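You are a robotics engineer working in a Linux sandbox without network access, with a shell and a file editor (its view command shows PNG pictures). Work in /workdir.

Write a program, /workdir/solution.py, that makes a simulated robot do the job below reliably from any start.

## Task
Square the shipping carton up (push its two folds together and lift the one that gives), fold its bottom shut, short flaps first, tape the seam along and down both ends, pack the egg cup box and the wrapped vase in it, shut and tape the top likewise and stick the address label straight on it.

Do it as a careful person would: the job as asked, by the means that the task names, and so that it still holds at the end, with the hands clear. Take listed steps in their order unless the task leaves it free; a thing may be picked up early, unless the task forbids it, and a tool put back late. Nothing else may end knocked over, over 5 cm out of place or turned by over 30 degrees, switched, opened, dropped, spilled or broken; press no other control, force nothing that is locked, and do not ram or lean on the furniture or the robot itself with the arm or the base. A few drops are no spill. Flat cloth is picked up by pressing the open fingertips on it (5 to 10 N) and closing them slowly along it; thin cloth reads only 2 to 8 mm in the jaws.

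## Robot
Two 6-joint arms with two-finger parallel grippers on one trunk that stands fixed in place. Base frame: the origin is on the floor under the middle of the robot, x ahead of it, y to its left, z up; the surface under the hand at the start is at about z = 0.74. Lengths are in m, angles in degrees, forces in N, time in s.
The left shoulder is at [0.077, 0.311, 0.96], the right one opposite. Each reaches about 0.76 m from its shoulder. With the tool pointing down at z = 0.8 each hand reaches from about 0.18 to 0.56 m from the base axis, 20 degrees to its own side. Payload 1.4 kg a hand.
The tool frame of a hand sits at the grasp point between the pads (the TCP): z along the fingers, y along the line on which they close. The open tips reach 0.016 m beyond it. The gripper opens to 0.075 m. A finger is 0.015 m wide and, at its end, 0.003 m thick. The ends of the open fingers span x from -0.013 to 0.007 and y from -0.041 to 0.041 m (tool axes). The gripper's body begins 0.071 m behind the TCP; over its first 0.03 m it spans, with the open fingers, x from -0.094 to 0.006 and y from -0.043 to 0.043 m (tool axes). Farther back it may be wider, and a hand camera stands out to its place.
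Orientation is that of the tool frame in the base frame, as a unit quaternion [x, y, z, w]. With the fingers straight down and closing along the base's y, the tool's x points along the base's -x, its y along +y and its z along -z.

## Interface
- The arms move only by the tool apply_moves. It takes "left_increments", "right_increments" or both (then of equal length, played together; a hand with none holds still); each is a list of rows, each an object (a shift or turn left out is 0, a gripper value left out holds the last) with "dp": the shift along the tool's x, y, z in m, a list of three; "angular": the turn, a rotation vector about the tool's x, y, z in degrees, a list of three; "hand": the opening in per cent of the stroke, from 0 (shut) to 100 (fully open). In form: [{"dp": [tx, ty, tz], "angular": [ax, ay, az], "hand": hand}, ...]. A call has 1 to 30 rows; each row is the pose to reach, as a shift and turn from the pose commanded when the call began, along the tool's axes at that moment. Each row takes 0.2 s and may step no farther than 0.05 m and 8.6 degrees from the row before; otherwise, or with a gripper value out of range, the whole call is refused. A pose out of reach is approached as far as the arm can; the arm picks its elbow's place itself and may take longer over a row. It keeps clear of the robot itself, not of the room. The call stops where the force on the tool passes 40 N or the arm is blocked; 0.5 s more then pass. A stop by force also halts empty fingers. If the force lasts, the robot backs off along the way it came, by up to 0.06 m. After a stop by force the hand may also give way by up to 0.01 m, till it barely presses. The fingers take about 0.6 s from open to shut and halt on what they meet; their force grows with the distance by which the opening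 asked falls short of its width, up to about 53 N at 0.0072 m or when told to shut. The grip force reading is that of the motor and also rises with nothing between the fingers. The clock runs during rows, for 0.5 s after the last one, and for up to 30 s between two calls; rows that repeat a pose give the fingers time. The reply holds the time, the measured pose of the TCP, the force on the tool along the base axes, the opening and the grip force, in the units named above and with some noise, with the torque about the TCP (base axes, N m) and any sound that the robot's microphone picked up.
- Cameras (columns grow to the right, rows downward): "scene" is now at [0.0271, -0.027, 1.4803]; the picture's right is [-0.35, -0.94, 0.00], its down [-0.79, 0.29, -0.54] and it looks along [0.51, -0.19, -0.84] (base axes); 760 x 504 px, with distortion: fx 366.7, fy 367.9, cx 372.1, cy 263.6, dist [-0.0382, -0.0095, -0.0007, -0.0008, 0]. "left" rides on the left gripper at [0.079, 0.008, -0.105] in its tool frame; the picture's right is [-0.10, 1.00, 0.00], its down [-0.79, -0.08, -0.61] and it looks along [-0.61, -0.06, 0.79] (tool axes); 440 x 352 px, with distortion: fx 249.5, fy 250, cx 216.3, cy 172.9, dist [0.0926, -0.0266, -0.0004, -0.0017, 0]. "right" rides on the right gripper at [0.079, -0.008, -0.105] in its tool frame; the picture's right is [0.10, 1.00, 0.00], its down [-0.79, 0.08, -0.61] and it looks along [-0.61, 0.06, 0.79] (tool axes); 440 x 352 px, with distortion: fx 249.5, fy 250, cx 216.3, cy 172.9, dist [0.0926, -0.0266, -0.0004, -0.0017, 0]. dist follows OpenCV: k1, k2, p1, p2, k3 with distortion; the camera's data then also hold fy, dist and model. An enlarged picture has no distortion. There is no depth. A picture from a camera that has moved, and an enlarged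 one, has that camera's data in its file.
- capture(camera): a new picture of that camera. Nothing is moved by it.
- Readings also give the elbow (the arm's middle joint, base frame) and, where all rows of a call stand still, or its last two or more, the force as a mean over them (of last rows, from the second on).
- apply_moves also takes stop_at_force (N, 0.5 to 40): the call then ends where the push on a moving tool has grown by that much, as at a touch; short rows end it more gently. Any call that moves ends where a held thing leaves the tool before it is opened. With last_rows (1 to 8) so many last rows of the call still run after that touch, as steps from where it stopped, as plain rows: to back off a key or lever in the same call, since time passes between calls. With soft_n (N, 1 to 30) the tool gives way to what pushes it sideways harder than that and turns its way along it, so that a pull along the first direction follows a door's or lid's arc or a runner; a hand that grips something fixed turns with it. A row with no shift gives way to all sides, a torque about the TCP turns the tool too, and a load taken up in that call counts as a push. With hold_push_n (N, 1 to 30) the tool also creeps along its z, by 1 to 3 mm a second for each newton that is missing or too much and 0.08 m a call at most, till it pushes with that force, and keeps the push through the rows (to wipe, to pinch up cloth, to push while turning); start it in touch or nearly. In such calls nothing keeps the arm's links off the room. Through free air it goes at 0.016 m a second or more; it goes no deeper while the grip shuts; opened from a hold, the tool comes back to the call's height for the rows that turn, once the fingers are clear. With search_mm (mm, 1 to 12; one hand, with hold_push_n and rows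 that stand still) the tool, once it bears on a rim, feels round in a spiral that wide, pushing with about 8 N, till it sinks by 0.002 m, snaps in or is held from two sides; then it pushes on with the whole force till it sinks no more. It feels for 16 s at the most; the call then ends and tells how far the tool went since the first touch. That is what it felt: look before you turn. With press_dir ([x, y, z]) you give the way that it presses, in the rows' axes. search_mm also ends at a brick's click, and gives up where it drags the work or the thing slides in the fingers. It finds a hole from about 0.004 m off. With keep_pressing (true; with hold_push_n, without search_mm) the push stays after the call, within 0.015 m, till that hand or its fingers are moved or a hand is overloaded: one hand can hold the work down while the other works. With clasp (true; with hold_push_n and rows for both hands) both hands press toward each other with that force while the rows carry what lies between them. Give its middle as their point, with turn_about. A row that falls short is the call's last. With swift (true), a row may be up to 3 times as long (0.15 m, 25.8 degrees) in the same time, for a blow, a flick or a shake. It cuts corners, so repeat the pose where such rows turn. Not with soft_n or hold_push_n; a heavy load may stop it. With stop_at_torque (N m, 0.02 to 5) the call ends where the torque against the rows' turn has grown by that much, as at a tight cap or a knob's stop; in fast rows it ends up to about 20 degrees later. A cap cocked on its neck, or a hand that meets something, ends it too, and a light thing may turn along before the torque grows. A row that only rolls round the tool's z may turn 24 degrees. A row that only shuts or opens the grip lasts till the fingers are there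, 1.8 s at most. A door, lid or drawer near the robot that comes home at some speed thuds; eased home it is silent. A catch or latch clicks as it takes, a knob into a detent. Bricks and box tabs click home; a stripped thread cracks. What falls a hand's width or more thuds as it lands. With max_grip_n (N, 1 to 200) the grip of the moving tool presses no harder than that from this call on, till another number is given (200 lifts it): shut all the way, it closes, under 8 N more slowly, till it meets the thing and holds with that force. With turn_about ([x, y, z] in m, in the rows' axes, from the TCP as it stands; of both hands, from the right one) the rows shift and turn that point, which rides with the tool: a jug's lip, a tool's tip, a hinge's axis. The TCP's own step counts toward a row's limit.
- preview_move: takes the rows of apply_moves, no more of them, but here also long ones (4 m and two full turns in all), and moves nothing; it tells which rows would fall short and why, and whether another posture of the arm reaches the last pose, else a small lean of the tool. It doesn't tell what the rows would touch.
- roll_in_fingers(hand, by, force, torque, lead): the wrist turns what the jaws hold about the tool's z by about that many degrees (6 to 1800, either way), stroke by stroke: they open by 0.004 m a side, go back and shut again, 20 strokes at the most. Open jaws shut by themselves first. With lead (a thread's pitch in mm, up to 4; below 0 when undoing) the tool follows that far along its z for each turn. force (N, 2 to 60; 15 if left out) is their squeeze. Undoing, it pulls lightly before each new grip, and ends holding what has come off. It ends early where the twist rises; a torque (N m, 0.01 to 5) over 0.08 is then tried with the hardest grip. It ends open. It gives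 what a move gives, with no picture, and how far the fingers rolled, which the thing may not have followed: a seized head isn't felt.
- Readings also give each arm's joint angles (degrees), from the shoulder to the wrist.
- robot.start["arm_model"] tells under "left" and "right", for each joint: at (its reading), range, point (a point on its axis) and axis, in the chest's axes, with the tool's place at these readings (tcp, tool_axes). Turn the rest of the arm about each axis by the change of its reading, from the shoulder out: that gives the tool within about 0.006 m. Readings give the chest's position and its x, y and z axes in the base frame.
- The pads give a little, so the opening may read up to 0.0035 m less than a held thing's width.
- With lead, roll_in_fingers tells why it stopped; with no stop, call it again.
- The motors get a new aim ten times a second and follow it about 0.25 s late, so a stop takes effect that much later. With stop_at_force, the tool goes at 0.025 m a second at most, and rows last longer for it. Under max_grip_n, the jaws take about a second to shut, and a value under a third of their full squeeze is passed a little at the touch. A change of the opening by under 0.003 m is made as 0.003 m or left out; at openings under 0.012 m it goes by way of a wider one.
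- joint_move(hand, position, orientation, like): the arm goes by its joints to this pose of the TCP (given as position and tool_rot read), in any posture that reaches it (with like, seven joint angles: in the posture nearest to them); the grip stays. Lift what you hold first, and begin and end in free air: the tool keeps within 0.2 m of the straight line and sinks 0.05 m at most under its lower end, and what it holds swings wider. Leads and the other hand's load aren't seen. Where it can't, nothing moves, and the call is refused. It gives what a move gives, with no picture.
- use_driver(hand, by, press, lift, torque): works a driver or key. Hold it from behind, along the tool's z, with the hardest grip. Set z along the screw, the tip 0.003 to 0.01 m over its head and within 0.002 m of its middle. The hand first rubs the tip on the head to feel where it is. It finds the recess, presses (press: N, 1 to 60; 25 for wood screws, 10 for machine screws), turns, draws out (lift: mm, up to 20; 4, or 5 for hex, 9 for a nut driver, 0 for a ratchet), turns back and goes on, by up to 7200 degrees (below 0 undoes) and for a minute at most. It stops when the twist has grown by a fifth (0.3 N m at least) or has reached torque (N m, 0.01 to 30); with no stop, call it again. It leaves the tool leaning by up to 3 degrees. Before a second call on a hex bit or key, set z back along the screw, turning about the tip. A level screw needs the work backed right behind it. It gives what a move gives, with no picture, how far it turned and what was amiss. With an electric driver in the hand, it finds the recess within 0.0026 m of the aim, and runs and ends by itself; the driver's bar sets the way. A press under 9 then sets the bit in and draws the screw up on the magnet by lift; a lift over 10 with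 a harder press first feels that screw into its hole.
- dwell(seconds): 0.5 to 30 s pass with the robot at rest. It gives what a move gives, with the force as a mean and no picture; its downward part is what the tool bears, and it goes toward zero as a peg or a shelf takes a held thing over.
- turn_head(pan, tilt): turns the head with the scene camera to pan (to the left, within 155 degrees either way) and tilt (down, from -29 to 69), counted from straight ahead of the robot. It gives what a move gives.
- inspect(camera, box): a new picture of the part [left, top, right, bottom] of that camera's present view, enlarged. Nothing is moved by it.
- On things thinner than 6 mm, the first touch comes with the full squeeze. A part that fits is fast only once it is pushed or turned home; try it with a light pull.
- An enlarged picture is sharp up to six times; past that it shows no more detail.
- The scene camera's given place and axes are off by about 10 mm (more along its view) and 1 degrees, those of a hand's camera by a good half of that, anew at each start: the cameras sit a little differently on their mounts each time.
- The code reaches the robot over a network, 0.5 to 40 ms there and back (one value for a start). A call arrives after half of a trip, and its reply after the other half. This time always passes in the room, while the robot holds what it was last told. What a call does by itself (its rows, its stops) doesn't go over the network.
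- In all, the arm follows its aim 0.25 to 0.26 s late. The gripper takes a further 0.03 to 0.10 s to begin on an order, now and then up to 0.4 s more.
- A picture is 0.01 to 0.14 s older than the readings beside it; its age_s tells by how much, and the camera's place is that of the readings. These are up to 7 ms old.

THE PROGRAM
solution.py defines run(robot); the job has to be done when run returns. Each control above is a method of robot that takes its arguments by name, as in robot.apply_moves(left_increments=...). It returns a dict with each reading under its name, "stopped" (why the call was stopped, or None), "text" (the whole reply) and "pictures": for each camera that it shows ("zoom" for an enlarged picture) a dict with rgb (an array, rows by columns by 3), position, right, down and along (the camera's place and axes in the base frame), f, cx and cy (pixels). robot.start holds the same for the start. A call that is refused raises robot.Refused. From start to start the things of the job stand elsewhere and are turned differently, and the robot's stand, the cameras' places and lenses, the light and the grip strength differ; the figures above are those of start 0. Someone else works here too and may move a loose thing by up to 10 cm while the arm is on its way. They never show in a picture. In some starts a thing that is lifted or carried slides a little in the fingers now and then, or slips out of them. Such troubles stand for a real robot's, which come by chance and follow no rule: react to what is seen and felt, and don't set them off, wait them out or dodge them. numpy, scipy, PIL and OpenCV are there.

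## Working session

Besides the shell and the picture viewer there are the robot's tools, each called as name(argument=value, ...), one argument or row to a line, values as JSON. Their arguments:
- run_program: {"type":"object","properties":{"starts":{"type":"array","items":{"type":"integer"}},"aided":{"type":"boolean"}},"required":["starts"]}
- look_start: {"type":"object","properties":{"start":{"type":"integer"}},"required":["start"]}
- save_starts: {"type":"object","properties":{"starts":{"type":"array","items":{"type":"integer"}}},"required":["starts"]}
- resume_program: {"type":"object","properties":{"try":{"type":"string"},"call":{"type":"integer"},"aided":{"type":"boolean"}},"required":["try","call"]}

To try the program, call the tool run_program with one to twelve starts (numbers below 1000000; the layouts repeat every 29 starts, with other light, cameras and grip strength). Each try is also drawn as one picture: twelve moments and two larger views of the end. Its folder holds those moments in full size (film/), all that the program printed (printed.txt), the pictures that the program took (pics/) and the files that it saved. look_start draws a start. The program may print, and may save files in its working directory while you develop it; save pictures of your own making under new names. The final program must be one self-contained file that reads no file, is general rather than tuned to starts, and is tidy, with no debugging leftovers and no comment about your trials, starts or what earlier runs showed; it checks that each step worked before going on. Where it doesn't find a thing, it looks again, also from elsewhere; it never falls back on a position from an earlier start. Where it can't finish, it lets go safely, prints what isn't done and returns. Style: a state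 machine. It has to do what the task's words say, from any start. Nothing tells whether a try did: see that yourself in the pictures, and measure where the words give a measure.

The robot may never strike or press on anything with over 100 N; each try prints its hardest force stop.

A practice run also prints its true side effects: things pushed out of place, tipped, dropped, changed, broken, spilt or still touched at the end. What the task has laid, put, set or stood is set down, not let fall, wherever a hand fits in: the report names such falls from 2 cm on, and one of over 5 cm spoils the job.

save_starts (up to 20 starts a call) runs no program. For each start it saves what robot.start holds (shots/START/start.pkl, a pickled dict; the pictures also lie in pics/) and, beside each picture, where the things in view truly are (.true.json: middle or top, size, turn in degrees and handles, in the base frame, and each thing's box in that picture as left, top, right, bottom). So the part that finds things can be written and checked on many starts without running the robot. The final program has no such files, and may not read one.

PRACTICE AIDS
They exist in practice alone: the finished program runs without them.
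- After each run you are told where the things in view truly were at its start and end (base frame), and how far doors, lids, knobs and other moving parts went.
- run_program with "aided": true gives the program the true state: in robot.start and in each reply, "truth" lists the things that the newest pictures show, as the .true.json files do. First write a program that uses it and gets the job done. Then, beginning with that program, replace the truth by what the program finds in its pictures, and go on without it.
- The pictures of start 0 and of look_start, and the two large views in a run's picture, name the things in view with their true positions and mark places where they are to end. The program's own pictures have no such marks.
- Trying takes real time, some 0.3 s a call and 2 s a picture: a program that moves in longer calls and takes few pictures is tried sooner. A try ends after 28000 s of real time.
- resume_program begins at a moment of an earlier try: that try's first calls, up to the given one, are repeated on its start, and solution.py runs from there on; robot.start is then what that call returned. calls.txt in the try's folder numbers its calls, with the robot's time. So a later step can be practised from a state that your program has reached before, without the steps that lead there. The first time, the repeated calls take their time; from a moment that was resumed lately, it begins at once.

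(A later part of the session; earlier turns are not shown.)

```bash
cd /workdir; ls -d runs/14*; cut -c1-170 runs/140*/trace.txt | sed 's/ w0.0//g'
```

```text
runs/140_start2956
== FOLD_LONG2 490
491 find_box ([0.414, 0.008], -90) skew 3 flaps [90.0, 90.0, 1.0, -1.0] err [-1.0, 1.0] -0.1 bb=90 fb=90 lb=89 lt=91 lw=87 rb=89 rt=81 front [0.343, 0.004, 0.795] 90/90
492 swivel:1722 | l [0.483,0.039,0.947] d[-2,0,-5] r1 F[-2,1,-1] w53.1
493 swivel:1723 | l [0.485,0.036,0.953] d[0,-2,1] r1 F[-2,0,-1] w53.1
494 swivel:1724 | l [0.483,0.039,0.902] d[-2,0,2] r0 F[-1,0,0] w53.1
495 swivel:1726 | l [0.486,0.039,0.9] d[1,0,0] r1 F[-2,-1,0] w3.0
496 swivel:1728 | l [0.446,0.066,0.902] d[-1,-6,2] r3 F[1,-1,1] w3.0
497 swivel:1729 | l [0.447,0.07,0.901] d[0,-3,1] r1 F[0,-2,0] w3.0
498 swivel:1729 | l [0.448,0.071,0.901] d[1,-2,1] r1 F[1,-3,0] w3.0
499 swivel:1730 | l [0.446,0.079,0.898] d[0,6,-2] r2 F[1,-1,0] w44.7
500 swivel:1731 | l [0.455,0.075,0.964] d[8,3,9] r3 F[0,0,0] w44.7
501 swivel:1732 | l [0.331,0.362,1.004] d[1,2,4] r1 F[1,0,2] w44.7
502 find_box ([0.441, -0.008], -26) skew 2 flaps [90.0, 93.0, -1.0, -2.0] err [-2.0, 1.0] -0.1 bb=90 fb=90 lb=89 lt=91 lw=87 rb=89 rt=81 front [0.414, -0.075, 0.795] 154/
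503 fold_long_flaps:1747 | l [0.489,0.099,0.948] d[-3,1,-5] r2 F[-2,0,-1] | r [0.388,-0.113,0.949] d[-2,1,-4] r2 F[1,0,2]
504 fold_long_flaps:1748 | l [0.479,0.086,0.891] d[-7,2,-8] r2 F[0,0,1] | r [0.39,-0.104,0.888] d[-7,-4,-11] r3 F[1,0,2]
505 fold_long_flaps:1749 | l [0.486,0.098,0.904] d[2,1,-4] r0 F[1,0,-1] | r [0.389,-0.105,0.912] d[3,2,4] r1 F[1,0,0]
506 fold_long_flaps:1749 | l [0.485,0.095,0.907] d[2,-2,-1] r1 F[1,0,-1] | r [0.389,-0.105,0.914] d[3,2,6] r2 F[1,1,0]
507 fold_long_flaps:1749 | r [0.385,-0.108,0.909] d[-1,-1,1] r0 F[0,0,1]
508 fold_long_flaps:1750 | l [0.481,0.072,0.9] d[2,2,1] r1 F[2,0,-1] | r [0.402,-0.089,0.895] d[-2,-2,-4] r1 F[-1,-1,0]
509 fold_long_flaps:1750 | l [0.475,0.062,0.9] d[0,0,1] r0 F[2,0,0] | r [0.407,-0.079,0.897] d[-1,-2,-2] r1 F[-1,-2,0]
510 fold_long_flaps:1751 | l [0.473,0.057,0.899] d[2,3,0] r1 F[3,3,0] | r [0.41,-0.071,0.894] d[-2,0,-5] r1 F[-2,-4,0]
511 fold_long_flaps:1755 | l [0.473,0.055,0.896] d[7,12,-2] r3 F[4,6,2] | r [0.414,-0.064,0.892] d[-3,-5,-6] r1 F[-5,-6,2]
512 fold_long_flaps:1755 | l [0.472,0.053,0.895] d[6,10,-3] r3 F[4,8,2] | r [0.414,-0.062,0.891] d[-2,-3,-7] r1 F[-6,-8,2]
513 fold_long_flaps:1755 | l [0.471,0.051,0.895] d[6,8,-3] r3 F[6,7,3] | r [0.414,-0.062,0.891] d[-2,-3,-7] r1 F[-4,-6,2]
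514 fold_long_flaps:1755 | l [0.47,0.047,0.889] d[9,15,-4] r4 F[6,9,4] | r [0.418,-0.053,0.886] d[-4,-5,-7] r1 F[-5,-6,4]
515 fold_long_flaps:1755 | l [0.469,0.046,0.889] d[9,14,-4] r4 F[7,11,6] | r [0.418,-0.053,0.886] d[-4,-5,-7] r1 F[-5,-7,4]
516 fold_long_flaps:1755 | l [0.468,0.045,0.888] d[8,13,-5] r4 F[7,11,6] | r [0.418,-0.053,0.886] d[-4,-4,-7] r1 F[-6,-7,5]
517 fold_long_flaps:1755 | l [0.45,0.054,0.845] d[-7,30,-39] r9 F[3,11,8] | r [0.421,-0.052,0.874] d[-5,-12,-10] r3 F[-3,-7,7]
518 fold_long_flaps:1755 | l [0.45,0.053,0.845] d[-7,29,-39] r9 F[4,10,5] | r [0.421,-0.052,0.872] d[-5,-12,-12] r3 F[-4,-6,6]
519 fold_long_flaps:1755 | l [0.451,0.053,0.846] d[-6,30,-38] r9 F[3,11,4] | r [0.421,-0.052,0.872] d[-5,-12,-12] r3 F[-4,-9,5]
520 fold_long_flaps:1755 | l [0.451,0.047,0.846] d[-3,29,-28] r8 F[2,4,3] | r [0.428,-0.042,0.867] d[-1,-8,-7] r2 F[0,-2,4]
521 fold_long_flaps:1755 | l [0.446,0.038,0.847] d[-7,20,-27] r8 F[1,3,1] | r [0.43,-0.036,0.871] d[1,-2,-3] r1 F[-2,-2,3]
522 fold_long_flaps:1755 | l [0.446,0.038,0.847] d[-7,20,-27] r8 F[1,2,0] | r [0.43,-0.035,0.871] d[1,-1,-3] r1 F[-2,-2,2]
523 fold_long_flaps:1755 | l [0.448,0.035,0.846] d[-5,20,-18] r7 F[0,4,2] | r [0.433,-0.031,0.868] d[3,1,4] r1 F[-1,-1,4]
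524 fold_long_flaps:1755 | l [0.448,0.035,0.846] d[-5,20,-18] r7 F[0,3,1] | r [0.433,-0.031,0.866] d[3,2,2] r1 F[0,-1,3]
525 fold_long_flaps:1755 | l [0.448,0.035,0.846] d[-4,20,-18] r7 F[-1,4,2] | r [0.433,-0.031,0.866] d[3,2,2] r1 F[1,-1,4]
526 fold_long_flaps:1755 | l [0.45,0.031,0.845] d[-2,16,-10] r5 F[-1,3,4] | r [0.432,-0.033,0.854] d[2,-1,-1] r1 F[1,0,4]
527 fold_long_flaps:1755 | l [0.45,0.031,0.845] d[-2,15,-10] r5 F[-1,4,4] | r [0.432,-0.033,0.854] d[2,-1,-1] r1 F[1,0,4]
528 fold_long_flaps:1755 | l [0.45,0.031,0.845] d[-2,15,-10] r5 F[-1,4,4] | r [0.432,-0.033,0.854] d[2,-1,-1] r1 F[1,0,4]
529 fold_long_flaps:1760 | l [0.443,0.035,0.829] d[-9,19,-24] r6 F[1,2,3] | r [0.431,-0.033,0.852] d[2,-2,-1] r1 F[0,0,9]
531 fold_long_flaps:1764 | l [0.493,0.097,0.943] d[2,0,0] r1 F[-4,0,0] | r [0.393,-0.112,0.947] d[2,2,4] r1 F[1,2,-1]
532 fold_long_flaps:1765 | l [0.33,0.36,1.002] d[0,0,2] r0 F[1,0,1] | r [0.329,-0.359,0.998] d[-1,1,-2] r0 F[0,1,-2]
533 find_box ([0.425, -0.046], -23) skew 0 flaps [91.0, 93.0, 52.0, 0.0] err [-3.0, 1.0] -0.2 bb=90 fb=90 ft=52 lb=89 lt=90 lw=88 rb=89 rt=86 front [0.401, -0.113, 0.795]
== FOLD_LONG2 535
536 find_box ([0.425, -0.046], -23) skew 1 flaps [91.0, 93.0, 54.0, 0.0] err [-2.0, 0.0] -0.1 bb=90 fb=90 ft=52 lb=89 lt=90 lw=88 rb=89 rt=86 front [0.401, -0.113, 0.795]
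537 swivel:1722 | l [0.423,0.032,0.948] d[-3,1,-4] r1 F[-2,2,-1] w53.1
538 swivel:1723 | l [0.426,0.031,0.951] d[1,0,-1] r0 F[0,1,0] w53.1
539 swivel:1724 | l [0.424,0.034,0.899] d[-2,2,-1] r0 F[-1,0,1] w53.1
540 swivel:1725 | l [0.426,0.032,0.899] d[0,0,-1] r0 F[-1,2,0] w53.1
541 swivel:1726 | l [0.427,0.031,0.899] d[1,-1,-1] r0 F[-2,1,0] w3.0
542 swivel:1728 | l [0.447,0.067,0.899] d[0,-6,-1] r1 F[1,-3,0] w3.0
543 swivel:1729 | l [0.448,0.068,0.899] d[1,-5,-1] r1 F[1,-2,-1] w3.0
544 swivel:1729 | l [0.448,0.075,0.901] d[1,3,1] r1 F[2,-1,-2] w3.0
545 swivel:1730 | l [0.449,0.082,0.901] d[2,10,1] r2 F[2,-2,0] w45.0
546 swivel:1731 | l [0.456,0.079,0.97] d[9,7,15] r3 F[0,0,0] w45.0
547 swivel:1732 | l [0.332,0.36,1.004] d[2,0,4] r1 F[2,1,1] w45.0
548 find_box ([0.444, -0.003], -25) skew 1 flaps [91.0, 93.0, 54.0, -0.0] err [-1.0, -0.0] 0.1 bb=90 fb=90 ft=52 lb=89 lt=90 lw=88 rb=89 rt=86 front [0.416, -0.069, 0.795
549 fold_long_flaps:1747 | l [0.489,0.104,0.948] d[-4,0,-5] r1 F[-3,0,0] | r [0.389,-0.111,0.948] d[-6,-2,-5] r1 F[0,0,1]
550 fold_long_flaps:1748 | l [0.478,0.091,0.893] d[-8,2,-6] r2 F[1,0,0] | r [0.392,-0.1,0.889] d[-8,-4,-10] r3 F[0,0,1]
551 fold_long_flaps:1749 | l [0.488,0.102,0.907] d[4,-1,-1] r1 F[2,0,-1] | r [0.392,-0.101,0.91] d[2,1,1] r1 F[1,0,0]
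552 fold_long_flaps:1749 | l [0.488,0.103,0.906] d[3,0,-2] r1 F[2,0,0]
553 fold_long_flaps:1749 | l [0.482,0.103,0.905] d[-3,1,-3] r1 F[0,0,-2] | r [0.391,-0.102,0.909] d[1,0,1] r1 F[-1,-1,-1]
554 fold_long_flaps:1750 | l [0.478,0.075,0.9] d[-2,0,1] r1 F[2,0,-1] | r [0.406,-0.083,0.898] d[-1,-1,-1] r1 F[-2,-1,0]
555 fold_long_flaps:1750 | l [0.478,0.067,0.9] d[2,1,1] r0 F[2,0,0] | r [0.412,-0.072,0.9] d[1,1,1] r0 F[-2,-1,0]
556 fold_long_flaps:1751 | l [0.467,0.055,0.898] d[-6,-4,-1] r1 F[3,1,-1] | r [0.415,-0.059,0.903] d[0,7,4] r1 F[-1,-2,0]
557 fold_long_flaps:1755 | l [0.451,0.041,0.892] d[-16,-8,-6] r3 F[3,1,0] | r [0.415,-0.044,0.899] d[-4,11,1] r2 F[-1,-1,0]
558 fold_long_flaps:1755 | l [0.454,0.041,0.893] d[-13,-8,-5] r3 F[3,0,0] | r [0.417,-0.044,0.9] d[-2,11,2] r2 F[-1,-1,0]
559 fold_long_flaps:1755 | l [0.454,0.041,0.893] d[-13,-7,-5] r3 F[2,0,-1] | r [0.417,-0.044,0.9] d[-2,11,2] r2 F[-1,-1,-1]
560 fold_long_flaps:1755 | l [0.456,0.039,0.888] d[-6,2,-5] r2 F[2,1,0] | r [0.42,-0.038,0.89] d[-5,5,-3] r2 F[-2,-2,0]
561 fold_long_flaps:1755 | l [0.456,0.039,0.887] d[-6,2,-6] r2 F[4,1,-1] | r [0.42,-0.038,0.89] d[-5,5,-3] r2 F[-2,-3,1]
562 fold_long_flaps:1755 | l [0.456,0.039,0.887] d[-6,2,-6] r2 F[3,1,0] | r [0.42,-0.038,0.89] d[-5,5,-3] r2 F[-1,-2,0]
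563 fold_long_flaps:1755 | l [0.456,0.038,0.879] d[-2,10,-5] r2 F[1,2,0] | r [0.423,-0.032,0.878] d[-6,3,-6] r2 F[-3,-2,2]
564 fold_long_flaps:1755 | l [0.457,0.038,0.878] d[-2,9,-6] r2 F[1,2,2] | r [0.423,-0.032,0.878] d[-6,3,-6] r2 F[-2,-3,1]
565 fold_long_flaps:1755 | l [0.457,0.038,0.878] d[-1,9,-6] r2 F[1,2,0] | r [0.423,-0.032,0.878] d[-6,3,-6] r2 F[-3,-2,1]
566 fold_long_flaps:1755 | l [0.458,0.037,0.865] d[2,14,-9] r3 F[1,3,1] | r [0.427,-0.028,0.869] d[-5,2,-5] r1 F[0,-1,2]
567 fold_long_flaps:1755 | l [0.456,0.034,0.865] d[0,11,-9] r3 F[1,2,2] | r [0.429,-0.026,0.871] d[-3,3,-3] r1 F[-1,-1,2]
568 fold_long_flaps:1755 | l [0.455,0.035,0.852] d[0,14,-12] r4 F[1,1,2] | r [0.43,-0.023,0.863] d[-2,4,-1] r1 F[-1,-1,3]
569 fold_long_flaps:1755 | l [0.455,0.035,0.852] d[0,14,-12] r4 F[2,2,2] | r [0.43,-0.023,0.863] d[-2,4,-1] r1 F[-1,0,3]
570 fold_long_flaps:1755 | l [0.455,0.035,0.852] d[0,14,-12] r4 F[1,3,2] | r [0.431,-0.023,0.863] d[-2,4,-1] r1 F[0,0,2]
571 fold_long_flaps:1755 | l [0.455,0.035,0.845] d[1,14,-10] r4 F[0,1,3] | r [0.431,-0.022,0.856] d[-1,5,1] r1 F[0,1,4]
572 fold_long_flaps:1755 | l [0.455,0.034,0.845] d[1,14,-10] r4 F[0,2,3] | r [0.432,-0.022,0.856] d[-1,4,1] r1 F[0,1,4]
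573 fold_long_flaps:1755 | l [0.455,0.034,0.845] d[1,14,-10] r4 F[0,3,3] | r [0.431,-0.022,0.856] d[-1,4,1] r1 F[0,1,3]
574 fold_long_flaps:1760 | l [0.442,0.041,0.821] d[-12,21,-32] r7 F[0,1,2] | r [0.429,-0.024,0.848] d[-3,3,-5] r1 F[1,2,9]
576 fold_long_flaps:1764 | l [0.496,0.104,0.943] d[3,1,0] r1 F[-3,0,0] | r [0.398,-0.108,0.948] d[3,1,5] r1 F[1,1,0]
577 fold_long_flaps:1765 | l [0.331,0.358,1.003] d[1,-2,3] r1 F[2,0,0] | r [0.329,-0.36,0.998] d[-1,0,-2] r0 F[0,1,-1]
578 find_box ([0.424, -0.04], -26) skew 1 flaps [92.0, 92.0, 53.0, 0.0] err [-2.0, 1.0] 0.2 bb=90 fb=90 ft=53 lb=89 lt=90 lw=88 rb=89 rt=86 front [0.395, -0.105, 0.795] 1
== FOLD_LONG2 580
581 find_box ([0.424, -0.04], -26) skew 1 flaps [92.0, 92.0, 53.0, 0.0] err [-2.0, 0.0] 0.2 bb=90 fb=90 ft=53 lb=89 lt=90 lw=88 rb=89 rt=86 front [0.395, -0.105, 0.795] 1
582 swivel:1722 | l [0.426,0.037,0.945] d[-3,0,-7] r2 F[-2,1,-1] w53.4
583 swivel:1723 | l [0.431,0.037,0.951] d[2,0,-1] r1 F[-1,1,0] w53.4
584 swivel:1724 | l [0.428,0.038,0.902] d[-1,0,2] r0 F[0,-1,2] w53.4
585 swivel:1726 | l [0.43,0.036,0.903] d[1,-1,3] r1 F[0,0,3] w3.0
586 swivel:1728 | l [0.446,0.064,0.904] d[-1,-8,4] r2 F[2,-3,-1] w3.0
587 swivel:1729 | l [0.447,0.069,0.904] d[0,-3,4] r1 F[2,-2,-1] w3.0
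588 swivel:1729 | l [0.447,0.07,0.903] d[0,-3,3] r1 F[0,-3,2] w3.0
589 swivel:1729 | l [0.447,0.07,0.903] d[0,-2,3] r1 F[0,-2,2] w3.0
590 swivel:1730 | l [0.451,0.085,0.9] d[4,13,0] r3 F[0,-1,0] w45.3
591 swivel:1731 | l [0.457,0.082,0.963] d[11,10,8] r4 F[0,0,-1] w45.3
592 swivel:1732 | l [0.332,0.363,1.005] d[2,3,5] r2 F[1,1,2] w45.3
593 find_box ([0.441, -0.01], -25) skew 1 flaps [92.0, 92.0, 54.0, -1.0] err [-1.0, 0.0] 0.1 bb=90 fb=90 ft=52 lb=89 lt=90 lw=88 rb=89 rt=86 front [0.413, -0.076, 0.795] 
594 fold_long_flaps:1747 | l [0.492,0.097,0.949] d[1,1,-4] r0 F[-3,0,-1] | r [0.391,-0.117,0.95] d[-1,-1,-3] r1 F[0,0,0]
595 fold_long_flaps:1748 | l [0.48,0.084,0.893] d[-5,1,-6] r2 F[0,0,2] | r [0.391,-0.106,0.888] d[-7,-3,-11] r3 F[1,0,1]
596 fold_long_flaps:1749 | l [0.485,0.096,0.906] d[2,1,-2] r1 F[2,0,0] | r [0.391,-0.108,0.918] d[4,1,9] r2 F[1,0,1]
597 fold_long_flaps:1749 | l [0.484,0.096,0.907] d[1,1,-1] r1 F[0,-1,-1] | r [0.388,-0.109,0.908] d[1,0,0] r1 F[-1,-1,0]
598 fold_long_flaps:1750 | l [0.477,0.067,0.901] d[-1,-2,2] r0 F[3,0,-1] | r [0.402,-0.09,0.895] d[-3,-1,-4] r1 F[-2,-1,0]
599 fold_long_flaps:1750 | l [0.474,0.061,0.897] d[0,1,-2] r0 F[2,0,0] | r [0.408,-0.082,0.897] d[-1,-2,-2] r0 F[-2,-1,0]
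600 fold_long_flaps:1751 | l [0.464,0.048,0.896] d[-7,-4,-3] r1 F[3,1,0] | r [0.416,-0.065,0.907] d[4,8,8] r2 F[0,-2,0]
601 fold_long_flaps:1755 | l [0.447,0.033,0.89] d[-19,-9,-8] r4 F[3,0,0] | r [0.416,-0.05,0.901] d[-1,11,3] r3 F[-2,-2,0]
602 fold_long_flaps:1755 | l [0.449,0.034,0.892] d[-17,-8,-6] r3 F[1,0,-1] | r [0.417,-0.051,0.902] d[0,10,4] r3 F[-1,-1,0]
603 fold_long_flaps:1755 | l [0.449,0.033,0.893] d[-16,-8,-5] r3 F[0,0,0] | r [0.417,-0.051,0.902] d[0,10,4] r3 F[0,0,0]
604 fold_long_flaps:1755 | l [0.452,0.031,0.888] d[-8,1,-5] r2 F[3,1,0] | r [0.42,-0.045,0.893] d[-2,5,0] r2 F[-1,-2,0]
605 fold_long_flaps:1755 | l [0.452,0.031,0.888] d[-8,1,-5] r2 F[3,1,0] | r [0.42,-0.045,0.893] d[-2,5,0] r2 F[-2,-1,1]
606 fold_long_flaps:1755 | l [0.452,0.031,0.888] d[-8,1,-5] r2 F[2,1,0] | r [0.42,-0.045,0.893] d[-2,5,0] r2 F[-2,-2,1]
607 fold_long_flaps:1755 | l [0.454,0.029,0.88] d[-3,7,-4] r2 F[2,3,1] | r [0.423,-0.04,0.882] d[-3,2,-2] r1 F[-2,-2,2]
608 fold_long_flaps:1755 | l [0.452,0.03,0.862] d[-1,14,-12] r4 F[2,2,0] | r [0.425,-0.036,0.87] d[-4,0,-4] r1 F[-1,-1,1]
609 fold_long_flaps:1755 | l [0.45,0.025,0.862] d[-3,9,-12] r3 F[0,2,2] | r [0.426,-0.035,0.871] d[-3,1,-3] r1 F[-1,-1,2]
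610 fold_long_flaps:1755 | l [0.45,0.025,0.862] d[-3,9,-12] r3 F[0,1,1] | r [0.426,-0.035,0.871] d[-3,1,-3] r1 F[0,-1,1]
611 fold_long_flaps:1755 | l [0.45,0.026,0.85] d[-3,12,-14] r4 F[0,2,2] | r [0.427,-0.033,0.862] d[-3,1,-2] r1 F[-1,1,2]
612 fold_long_flaps:1755 | l [0.45,0.026,0.85] d[-3,12,-14] r4 F[1,2,1] | r [0.427,-0.033,0.862] d[-3,1,-2] r1 F[-1,-2,3]
613 fold_long_flaps:1755 | l [0.45,0.026,0.85] d[-3,12,-14] r4 F[1,2,1] | r [0.427,-0.033,0.862] d[-3,1,-2] r1 F[0,-1,4]
614 fold_long_flaps:1755 | l [0.45,0.026,0.845] d[-2,12,-10] r4 F[0,2,2] | r [0.428,-0.033,0.854] d[-3,1,-1] r1 F[0,0,2]
615 fold_long_flaps:1755 | l [0.45,0.026,0.845] d[-2,12,-10] r4 F[0,2,2] | r [0.428,-0.033,0.854] d[-3,1,-1] r1 F[0,0,4]
616 fold_long_flaps:1755 | l [0.45,0.026,0.845] d[-2,12,-10] r4 F[0,2,4] | r [0.428,-0.033,0.854] d[-3,1,-1] r1 F[0,1,4]
617 fold_long_flaps:1760 | l [0.438,0.034,0.819] d[-15,21,-34] r8 F[0,1,2] | r [0.427,-0.033,0.849] d[-4,0,-4] r1 F[-1,0,9]
619 fold_long_flaps:1764 | l [0.495,0.095,0.944] d[4,-1,1] r1 F[-2,0,-1] | r [0.393,-0.115,0.947] d[2,1,4] r1 F[0,1,1]
620 fold_long_flaps:1765 | l [0.332,0.357,1.004] d[2,-3,4] r1 F[0,0,1] | r [0.331,-0.361,1.001] d[1,-1,1] r1 F[1,1,-2]
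621 find_box ([0.421, -0.048], -26) skew 1 flaps [92.0, 93.0, 54.0, 0.0] err [-2.0, -0.0] -0.1 bb=90 fb=90 ft=53 lb=89 lt=90 lw=88 rb=89 rt=86 front [0.392, -0.113, 0.795
== FOLD_LONG2 623
624 find_box ([0.421, -0.048], -26) skew 1 flaps [92.0, 93.0, 54.0, 0.0] err [-1.0, -0.0] -0.1 bb=90 fb=90 ft=53 lb=89 lt=90 lw=88 rb=89 rt=86 front [0.392, -0.113, 0.795
625 swivel:1722 | l [0.423,0.03,0.947] d[-3,1,-5] r1 F[-3,2,0] w52.8
626 swivel:1723 | l [0.426,0.029,0.949] d[0,0,-3] r1 F[0,0,0] w52.8
627 swivel:1724 | l [0.427,0.03,0.901] d[1,0,1] r0 F[0,0,0] w52.8
628 swivel:1726 | l [0.428,0.029,0.902] d[2,-1,2] r1 F[-1,1,2] w3.0
629 swivel:1728 | l [0.447,0.064,0.902] d[0,-9,2] r2 F[1,-3,0] w3.0
630 swivel:1729 | l [0.448,0.068,0.902] d[1,-4,2] r1 F[1,-2,-1] w3.0
631 swivel:1729 | l [0.448,0.071,0.902] d[1,-1,2] r1 F[2,-3,-1] w3.0
632 swivel:1730 | l [0.448,0.08,0.899] d[2,8,-1] r2 F[2,-1,-1] w44.4
633 swivel:1731 | l [0.454,0.078,0.963] d[7,5,8] r3 F[1,0,-1] w44.4
634 swivel:1732 | l [0.334,0.362,1.004] d[4,2,4] r2 F[1,0,2] w44.4
635 find_box ([0.442, -0.008], -25) skew 1 flaps [93.0, 94.0, 54.0, -1.0] err [-1.0, -0.0] 0.2 bb=90 fb=90 ft=52 lb=89 lt=90 lw=88 rb=89 rt=86 front [0.414, -0.074, 0.795
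636 fold_long_flaps:1747 | l [0.49,0.1,0.947] d[-2,3,-6] r1 F[-2,-1,0] | r [0.388,-0.115,0.948] d[-4,-1,-5] r1 F[0,0,1]
637 fold_long_flaps:1748 | l [0.478,0.087,0.892] d[-8,3,-7] r3 F[0,0,1] | r [0.39,-0.104,0.887] d[-9,-4,-12] r3 F[1,0,1]
638 fold_long_flaps:1749 | l [0.489,0.098,0.907] d[5,1,-2] r1 F[2,1,0] | r [0.391,-0.105,0.912] d[4,2,4] r2 F[2,0,-1]
639 fold_long_flaps:1749 | l [0.485,0.097,0.906] d[1,0,-3] r0 F[1,0,0] | r [0.389,-0.106,0.91] d[1,1,2] r1 F[0,0,-1]
640 fold_long_flaps:1750 | l [0.48,0.068,0.902] d[0,-2,3] r1 F[3,0,1] | r [0.402,-0.09,0.895] d[-2,-3,-4] r1 F[-1,-1,0]
641 fold_long_flaps:1750 | l [0.476,0.062,0.898] d[1,0,-1] r0 F[3,0,-1] | r [0.409,-0.079,0.897] d[0,-1,-2] r0 F[-2,-2,0]
642 fold_long_flaps:1751 | l [0.465,0.05,0.896] d[-7,-4,-3] r1 F[3,2,0] | r [0.412,-0.062,0.903] d[-1,9,4] r2 F[-1,-1,0]
643 fold_long_flaps:1755 | l [0.447,0.034,0.889] d[-20,-9,-9] r4 F[2,1,0] | r [0.414,-0.046,0.9] d[-4,13,2] r3 F[-1,-1,-1]
644 fold_long_flaps:1755 | l [0.45,0.035,0.89] d[-17,-8,-8] r3 F[2,0,0] | r [0.415,-0.048,0.9] d[-3,12,2] r2 F[-1,-1,0]
645 fold_long_flaps:1755 | l [0.449,0.035,0.89] d[-17,-9,-8] r3 F[2,1,0] | r [0.415,-0.048,0.9] d[-3,11,2] r2 F[-1,0,0]
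646 fold_long_flaps:1755 | l [0.452,0.033,0.884] d[-10,1,-9] r2 F[2,1,1] | r [0.418,-0.042,0.89] d[-5,6,-3] r2 F[-2,-2,1]
647 fold_long_flaps:1755 | l [0.452,0.033,0.885] d[-9,0,-8] r2 F[3,1,-1] | r [0.418,-0.042,0.89] d[-5,6,-3] r2 F[-2,-2,1]
648 fold_long_flaps:1755 | l [0.452,0.033,0.885] d[-9,0,-8] r2 F[3,1,0] | r [0.418,-0.042,0.891] d[-5,6,-2] r2 F[-1,-2,1]
649 fold_long_flaps:1755 | l [0.453,0.032,0.877] d[-4,8,-7] r2 F[1,2,1] | r [0.421,-0.037,0.878] d[-6,3,-6] r2 F[-3,-2,2]
650 fold_long_flaps:1755 | l [0.453,0.032,0.876] d[-4,8,-8] r3 F[1,3,1] | r [0.421,-0.037,0.878] d[-6,3,-6] r2 F[-2,-2,1]
651 fold_long_flaps:1755 | l [0.453,0.032,0.876] d[-4,8,-8] r3 F[2,2,1] | r [0.421,-0.037,0.878] d[-6,3,-6] r2 F[-2,-2,2]
652 fold_long_flaps:1755 | l [0.452,0.03,0.864] d[-2,12,-10] r4 F[1,2,0] | r [0.425,-0.033,0.869] d[-4,1,-5] r2 F[0,0,1]
653 fold_long_flaps:1755 | l [0.45,0.027,0.864] d[-5,9,-10] r4 F[0,1,2] | r [0.426,-0.032,0.87] d[-4,2,-4] r1 F[-2,-1,1]
654 fold_long_flaps:1755 | l [0.45,0.027,0.864] d[-5,9,-10] r4 F[2,2,2] | r [0.426,-0.032,0.87] d[-4,2,-4] r1 F[-2,-1,2]
655 fold_long_flaps:1755 | l [0.449,0.028,0.85] d[-5,12,-14] r4 F[1,2,1] | r [0.428,-0.029,0.861] d[-3,3,-3] r1 F[0,-1,3]
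656 fold_long_flaps:1755 | l [0.449,0.028,0.85] d[-5,12,-14] r4 F[1,2,1] | r [0.428,-0.029,0.861] d[-3,3,-3] r1 F[-1,-1,3]
657 fold_long_flaps:1755 | l [0.449,0.028,0.85] d[-5,12,-14] r4 F[0,2,2] | r [0.428,-0.029,0.861] d[-3,3,-3] r1 F[0,0,3]
658 fold_long_flaps:1755 | l [0.449,0.027,0.846] d[-4,11,-9] r4 F[0,4,4] | r [0.429,-0.028,0.855] d[-2,3,0] r1 F[0,1,4]
659 fold_long_flaps:1755 | l [0.449,0.027,0.845] d[-4,11,-10] r4 F[0,3,3] | r [0.429,-0.028,0.855] d[-2,3,0] r1 F[0,0,4]
660 fold_long_flaps:1755 | l [0.449,0.027,0.845] d[-4,11,-10] r4 F[-1,3,5] | r [0.429,-0.028,0.855] d[-2,3,0] r1 F[0,0,4]
661 fold_long_flaps:1760 | l [0.437,0.033,0.818] d[-16,18,-35] r8 F[0,1,2] | r [0.426,-0.032,0.846] d[-5,0,-7] r2 F[1,0,7]
663 fold_long_flaps:1764 | l [0.496,0.098,0.944] d[3,0,1] r1 F[-2,-1,-1] | r [0.394,-0.112,0.949] d[2,1,6] r1 F[1,2,0]
664 fold_long_flaps:1765 | l [0.331,0.358,1.004] d[1,-2,4] r1 F[1,0,1] | r [0.332,-0.362,0.999] d[2,-2,-1] r1 F[0,0,-2]
665 find_box ([0.417, -0.048], -26) skew -1 flaps [93.0, 94.0, 51.0, 1.0] err [-3.0, 1.0] -0.1 bb=90 fb=90 ft=53 lb=89 lt=90 lw=88 rb=89 rt=86 front [0.391, -0.114, 0.795
== FOLD_LONG2 667
668 find_box ([0.418, -0.049], -26) skew 1 flaps [93.0, 93.0, 53.0, 0.0] err [-2.0, 0.0] 0.0 bb=90 fb=90 ft=53 lb=89 lt=90 lw=88 rb=89 rt=86 front [0.391, -0.114, 0.795] 
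669 swivel:1722 | l [0.418,0.029,0.947] d[-4,1,-5] r1 F[-1,1,-1] w53.4
670 swivel:1723 | l [0.423,0.029,0.95] d[1,1,-2] r0 F[0,0,0] w53.4
671 swivel:1724 | l [0.423,0.028,0.901] d[1,-1,1] r0 F[0,0,1] w53.4
672 swivel:1726 | l [0.425,0.027,0.903] d[3,-1,3] r1 F[-1,2,2] w3.0
673 swivel:1728 | l [0.447,0.064,0.903] d[0,-9,3] r2 F[1,-2,0] w3.0
674 swivel:1729 | l [0.448,0.069,0.903] d[1,-3,3] r1 F[1,-3,1] w3.0
675 swivel:1729 | l [0.448,0.07,0.903] d[1,-2,3] r1 F[2,-3,1] w3.0
676 swivel:1729 | l [0.448,0.07,0.903] d[1,-2,3] r1 F[0,-3,2] w3.0
677 swivel:1730 | l [0.451,0.083,0.899] d[4,11,-1] r3 F[1,-1,0] w45.0
678 swivel:1731 | l [0.456,0.082,0.964] d[9,9,9] r4 F[1,0,-1] w45.0
679 swivel:1732 | l [0.335,0.363,1.005] d[5,3,5] r1 F[2,0,1] w45.0
680 find_box ([0.443, -0.009], -25) skew 1 flaps [93.0, 94.0, 54.0, -1.0] err [-1.0, 0.0] -0.0 bb=90 fb=90 ft=52 lb=89 lt=90 lw=88 rb=89 rt=86 front [0.415, -0.075, 0.795
681 fold_long_flaps:1747 | l [0.492,0.097,0.945] d[0,0,-8] r1 F[-3,0,-1] | r [0.391,-0.117,0.949] d[-3,-1,-4] r1 F[0,0,1]
682 fold_long_flaps:1748 | l [0.479,0.085,0.891] d[-6,1,-8] r2 F[0,0,1] | r [0.394,-0.108,0.889] d[-6,-6,-10] r3 F[0,-2,1]
683 fold_long_flaps:1749 | l [0.487,0.096,0.906] d[4,-1,-2] r0 F[2,1,0] | r [0.391,-0.108,0.909] d[2,0,0] r1 F[1,0,0]
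684 fold_long_flaps:1749 | l [0.486,0.096,0.911] d[3,0,3] r1 F[3,0,0]
685 fold_long_flaps:1749 | l [0.483,0.097,0.91] d[0,0,2] r0 F[2,-1,0] | r [0.391,-0.107,0.912] d[3,1,4] r1 F[1,0,-1]
686 fold_long_flaps:1750 | l [0.477,0.071,0.898] d[-2,1,-1] r1 F[3,1,0] | r [0.404,-0.089,0.896] d[-2,-1,-3] r1 F[0,-1,0]
687 fold_long_flaps:1750 | l [0.475,0.062,0.899] d[0,1,0] r0 F[2,0,0] | r [0.409,-0.079,0.898] d[-1,0,-1] r0 F[-1,-1,-1]
688 fold_long_flaps:1751 | l [0.465,0.049,0.898] d[-6,-5,-1] r1 F[3,0,-1] | r [0.413,-0.065,0.901] d[-1,7,2] r1 F[-1,-1,0]
689 fold_long_flaps:1755 | l [0.449,0.034,0.892] d[-18,-9,-6] r4 F[2,0,0] | r [0.414,-0.049,0.898] d[-5,12,0] r3 F[-2,-2,1]
690 fold_long_flaps:1755 | l [0.451,0.034,0.893] d[-15,-9,-5] r3 F[3,0,-1] | r [0.415,-0.049,0.899] d[-4,12,1] r2 F[-1,0,0]
691 fold_long_flaps:1755 | l [0.452,0.034,0.893] d[-15,-9,-5] r3 F[3,0,0] | r [0.415,-0.049,0.899] d[-4,12,1] r2 F[-1,-2,0]
692 fold_long_flaps:1755 | l [0.453,0.033,0.887] d[-8,2,-6] r2 F[2,2,0] | r [0.419,-0.042,0.892] d[-5,7,-1] r2 F[-2,-2,1]
693 fold_long_flaps:1755 | l [0.454,0.032,0.887] d[-8,1,-6] r2 F[2,1,0] | r [0.419,-0.042,0.892] d[-5,7,-1] r2 F[-2,-2,0]
694 fold_long_flaps:1755 | l [0.454,0.032,0.887] d[-8,1,-6] r2 F[2,1,0] | r [0.419,-0.042,0.892] d[-5,7,-1] r2 F[-2,-2,1]
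695 fold_long_flaps:1755 | l [0.454,0.032,0.878] d[-4,9,-6] r2 F[1,2,2] | r [0.422,-0.038,0.88] d[-6,3,-4] r1 F[-2,-2,2]
696 fold_long_flaps:1755 | l [0.454,0.032,0.878] d[-4,9,-6] r3 F[0,3,2] | r [0.422,-0.037,0.88] d[-6,4,-4] r1 F[-3,-2,3]
697 fold_long_flaps:1755 | l [0.454,0.032,0.877] d[-4,9,-7] r3 F[1,3,1] | r [0.422,-0.037,0.879] d[-6,4,-5] r1 F[-3,-3,2]
698 fold_long_flaps:1755 | l [0.455,0.031,0.864] d[1,14,-10] r4 F[2,2,1] | r [0.424,-0.034,0.869] d[-6,1,-5] r2 F[-1,-2,2]
699 fold_long_flaps:1755 | l [0.45,0.028,0.851] d[-3,13,-13] r4 F[1,3,1] | r [0.427,-0.03,0.862] d[-4,3,-2] r1 F[0,0,2]
700 fold_long_flaps:1755 | l [0.45,0.028,0.85] d[-3,13,-14] r4 F[0,2,2] | r [0.427,-0.03,0.862] d[-4,3,-2] r1 F[0,-2,3]
701 fold_long_flaps:1755 | l [0.45,0.028,0.85] d[-3,13,-14] r4 F[0,2,1] | r [0.427,-0.03,0.862] d[-4,3,-2] r1 F[-2,0,4]
702 fold_long_flaps:1755 | l [0.451,0.027,0.846] d[-2,12,-9] r4 F[0,2,3] | r [0.429,-0.03,0.854] d[-3,3,-1] r1 F[-2,1,4]
703 fold_long_flaps:1755 | l [0.451,0.027,0.846] d[-2,12,-9] r4 F[0,3,4] | r [0.429,-0.03,0.854] d[-3,3,-1] r1 F[0,0,3]
704 fold_long_flaps:1755 | l [0.451,0.027,0.845] d[-2,12,-10] r4 F[-1,3,4] | r [0.429,-0.03,0.854] d[-3,3,-1] r1 F[1,-1,4]
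705 fold_long_flaps:1760 | l [0.439,0.034,0.819] d[-15,20,-34] r8 F[0,1,2] | r [0.427,-0.031,0.848] d[-5,1,-5] r1 F[1,1,8]
707 fold_long_flaps:1764 | l [0.494,0.097,0.943] d[2,0,0] r1 F[-1,0,-1] | r [0.398,-0.113,0.948] d[4,2,5] r1 F[2,1,1]
708 fold_long_flaps:1765 | l [0.332,0.359,1.003] d[2,-1,3] r1 F[1,0,0] | r [0.332,-0.362,1.0] d[2,-2,0] r1 F[1,1,-1]
709 find_box ([0.422, -0.047], -26) skew 1 flaps [86.0, 91.0, 53.0, 0.0] err [-2.0, 0.0] -0.0 bb=90 fb=90 ft=53 lb=89 lt=90 lw=88 rb=89 rt=86 front [0.393, -0.113, 0.795]
== FOLD_LONG2 711
712 find_box ([0.422, -0.047], -26) skew 1 flaps [86.0, 91.0, 53.0, 0.0] err [-2.0, 0.0] -0.1 bb=90 fb=90 ft=53 lb=89 lt=90 lw=88 rb=89 rt=86 front [0.393, -0.113, 0.795]
713 swivel:1722 | l [0.424,0.032,0.945] d[-2,2,-7] r1 F[-2,1,0] w53.1
714 swivel:1723 | l [0.428,0.03,0.95] d[2,0,-2] r1 F[0,1,0] w53.1
715 swivel:1724 | l [0.426,0.031,0.901] d[0,1,1] r1 F[1,1,1] w53.1
716 swivel:1726 | l [0.428,0.028,0.903] d[1,-2,3] r0 F[-1,1,2] w3.0
717 swivel:1728 | l [0.445,0.063,0.903] d[-2,-10,3] r2 F[2,-2,0] w3.0
718 swivel:1729 | l [0.446,0.069,0.903] d[-1,-4,3] r1 F[1,-2,-1] w3.0
719 swivel:1729 | l [0.446,0.07,0.903] d[0,-3,3] r1 F[-1,-3,2] w3.0
720 swivel:1729 | l [0.447,0.07,0.902] d[0,-2,2] r1 F[-2,-3,2] w3.0
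721 swivel:1730 | l [0.451,0.084,0.901] d[5,12,1] r3 F[0,0,2] w44.7
722 swivel:1731 | l [0.457,0.082,0.962] d[11,9,7] r3 F[0,0,0] w44.7
723 swivel:1732 | l [0.333,0.362,1.005] d[3,2,5] r2 F[1,0,1] w44.7
724 find_box ([0.44, -0.009], -25) skew 1 flaps [86.0, 91.0, 54.0, -1.0] err [-1.0, 0.0] -0.0 bb=90 fb=90 ft=52 lb=89 lt=90 lw=88 rb=89 rt=86 front [0.413, -0.075, 0.795]
725 fold_long_flaps:1747 | l [0.488,0.097,0.947] d[-2,0,-6] r1 F[-2,-1,0] | r [0.39,-0.116,0.951] d[-1,-1,-2] r1 F[0,-1,1]
726 fold_long_flaps:1748 | l [0.476,0.086,0.891] d[-7,2,-8] r2 F[0,0,1] | r [0.39,-0.106,0.887] d[-7,-5,-12] r3 F[0,-1,1]
727 fold_long_flaps:1749 | l [0.486,0.096,0.906] d[4,-1,-2] r1 F[3,0,0] | r [0.389,-0.107,0.913] d[3,1,5] r1 F[1,0,-1]
728 fold_long_flaps:1749 | l [0.483,0.096,0.908] d[2,0,0] r0 F[1,0,0] | r [0.389,-0.106,0.913] d[3,2,5] r1 F[0,0,0]
729 fold_long_flaps:1749 | r [0.384,-0.108,0.906] d[-2,0,-2] r1 F[-2,-1,0]
730 fold_long_flaps:1750 | l [0.476,0.07,0.899] d[-1,0,0] r0 F[2,0,0] | r [0.402,-0.089,0.897] d[-2,-1,-2] r1 F[-1,-1,1]
731 fold_long_flaps:1750 | l [0.474,0.061,0.899] d[1,0,0] r0 F[2,0,0] | r [0.407,-0.08,0.897] d[-1,-1,-2] r1 F[-2,-2,1]
732 fold_long_flaps:1751 | l [0.465,0.05,0.898] d[-4,-4,-1] r1 F[3,0,0] | r [0.414,-0.064,0.907] d[3,7,8] r2 F[-2,-2,0]
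733 fold_long_flaps:1755 | l [0.448,0.035,0.892] d[-16,-7,-6] r4 F[3,1,0] | r [0.414,-0.047,0.904] d[-2,13,6] r3 F[-1,-1,0]
734 fold_long_flaps:1755 | l [0.451,0.035,0.894] d[-13,-8,-4] r3 F[3,0,0] | r [0.415,-0.048,0.904] d[-1,12,6] r3 F[-1,-1,0]
735 fold_long_flaps:1755 | l [0.452,0.035,0.895] d[-12,-8,-3] r3 F[3,0,-1] | r [0.415,-0.048,0.904] d[-1,12,6] r3 F[-1,0,1]
736 fold_long_flaps:1755 | l [0.453,0.034,0.888] d[-7,2,-5] r2 F[3,1,0] | r [0.417,-0.044,0.892] d[-4,5,-1] r2 F[-2,-2,0]
737 fold_long_flaps:1755 | l [0.453,0.034,0.888] d[-6,2,-5] r2 F[3,2,0] | r [0.417,-0.044,0.893] d[-4,5,0] r2 F[-2,-3,1]
738 fold_long_flaps:1755 | l [0.453,0.034,0.888] d[-6,2,-5] r2 F[3,2,0] | r [0.417,-0.044,0.893] d[-4,5,0] r2 F[-2,-2,1]
739 fold_long_flaps:1755 | l [0.454,0.033,0.879] d[-2,9,-5] r3 F[1,4,2] | r [0.42,-0.038,0.881] d[-6,2,-3] r1 F[-2,-2,1]
740 fold_long_flaps:1755 | l [0.454,0.032,0.878] d[-1,9,-6] r3 F[2,3,2] | r [0.42,-0.038,0.88] d[-6,2,-4] r1 F[-2,-2,2]
741 fold_long_flaps:1755 | l [0.454,0.032,0.878] d[-1,9,-6] r3 F[1,4,1] | r [0.42,-0.038,0.88] d[-6,2,-4] r1 F[-2,-2,1]
742 fold_long_flaps:1755 | l [0.453,0.031,0.863] d[1,14,-11] r4 F[2,2,1] | r [0.423,-0.035,0.869] d[-5,0,-5] r1 F[-1,-2,2]
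743 fold_long_flaps:1755 | l [0.449,0.029,0.852] d[-2,13,-12] r4 F[0,2,2] | r [0.425,-0.031,0.862] d[-4,1,-2] r1 F[-1,1,3]
744 fold_long_flaps:1755 | l [0.449,0.029,0.852] d[-2,13,-12] r4 F[1,2,1] | r [0.426,-0.031,0.862] d[-4,1,-2] r1 F[-2,-1,4]
745 fold_long_flaps:1755 | l [0.449,0.028,0.852] d[-2,13,-12] r4 F[1,2,1] | r [0.426,-0.031,0.862] d[-3,1,-2] r1 F[-1,-2,4]
746 fold_long_flaps:1755 | l [0.45,0.028,0.846] d[-1,13,-9] r4 F[0,3,4] | r [0.426,-0.03,0.855] d[-3,2,0] r1 F[0,0,4]
747 fold_long_flaps:1755 | l [0.45,0.028,0.846] d[-1,13,-9] r4 F[-1,3,3] | r [0.426,-0.03,0.854] d[-3,2,-1] r1 F[0,0,4]
748 fold_long_flaps:1755 | l [0.45,0.028,0.846] d[-1,13,-9] r4 F[0,3,5] | r [0.426,-0.03,0.854] d[-3,2,-1] r1 F[-1,0,4]
749 fold_long_flaps:1760 | l [0.438,0.035,0.818] d[-13,20,-35] r8 F[0,1,3] | r [0.425,-0.031,0.849] d[-4,1,-4] r1 F[-1,0,8]
751 fold_long_flaps:1764 | l [0.492,0.097,0.942] d[2,0,-1] r1 F[-2,0,-1] | r [0.394,-0.114,0.947] d[3,1,4] r1 F[1,1,1]
752 fold_long_flaps:1765 | l [0.331,0.36,1.004] d[1,0,4] r1 F[1,0,0] | r [0.331,-0.361,0.998] d[1,-1,-2] r1 F[0,0,-1]
753 find_box ([0.421, -0.046], -26) skew 1 flaps [91.0, 91.0, 52.0, 0.0] err [-2.0, 0.0] -0.1 bb=90 fb=90 ft=53 lb=89 lt=90 lw=88 rb=89 rt=86 front [0.393, -0.111, 0.795]
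```

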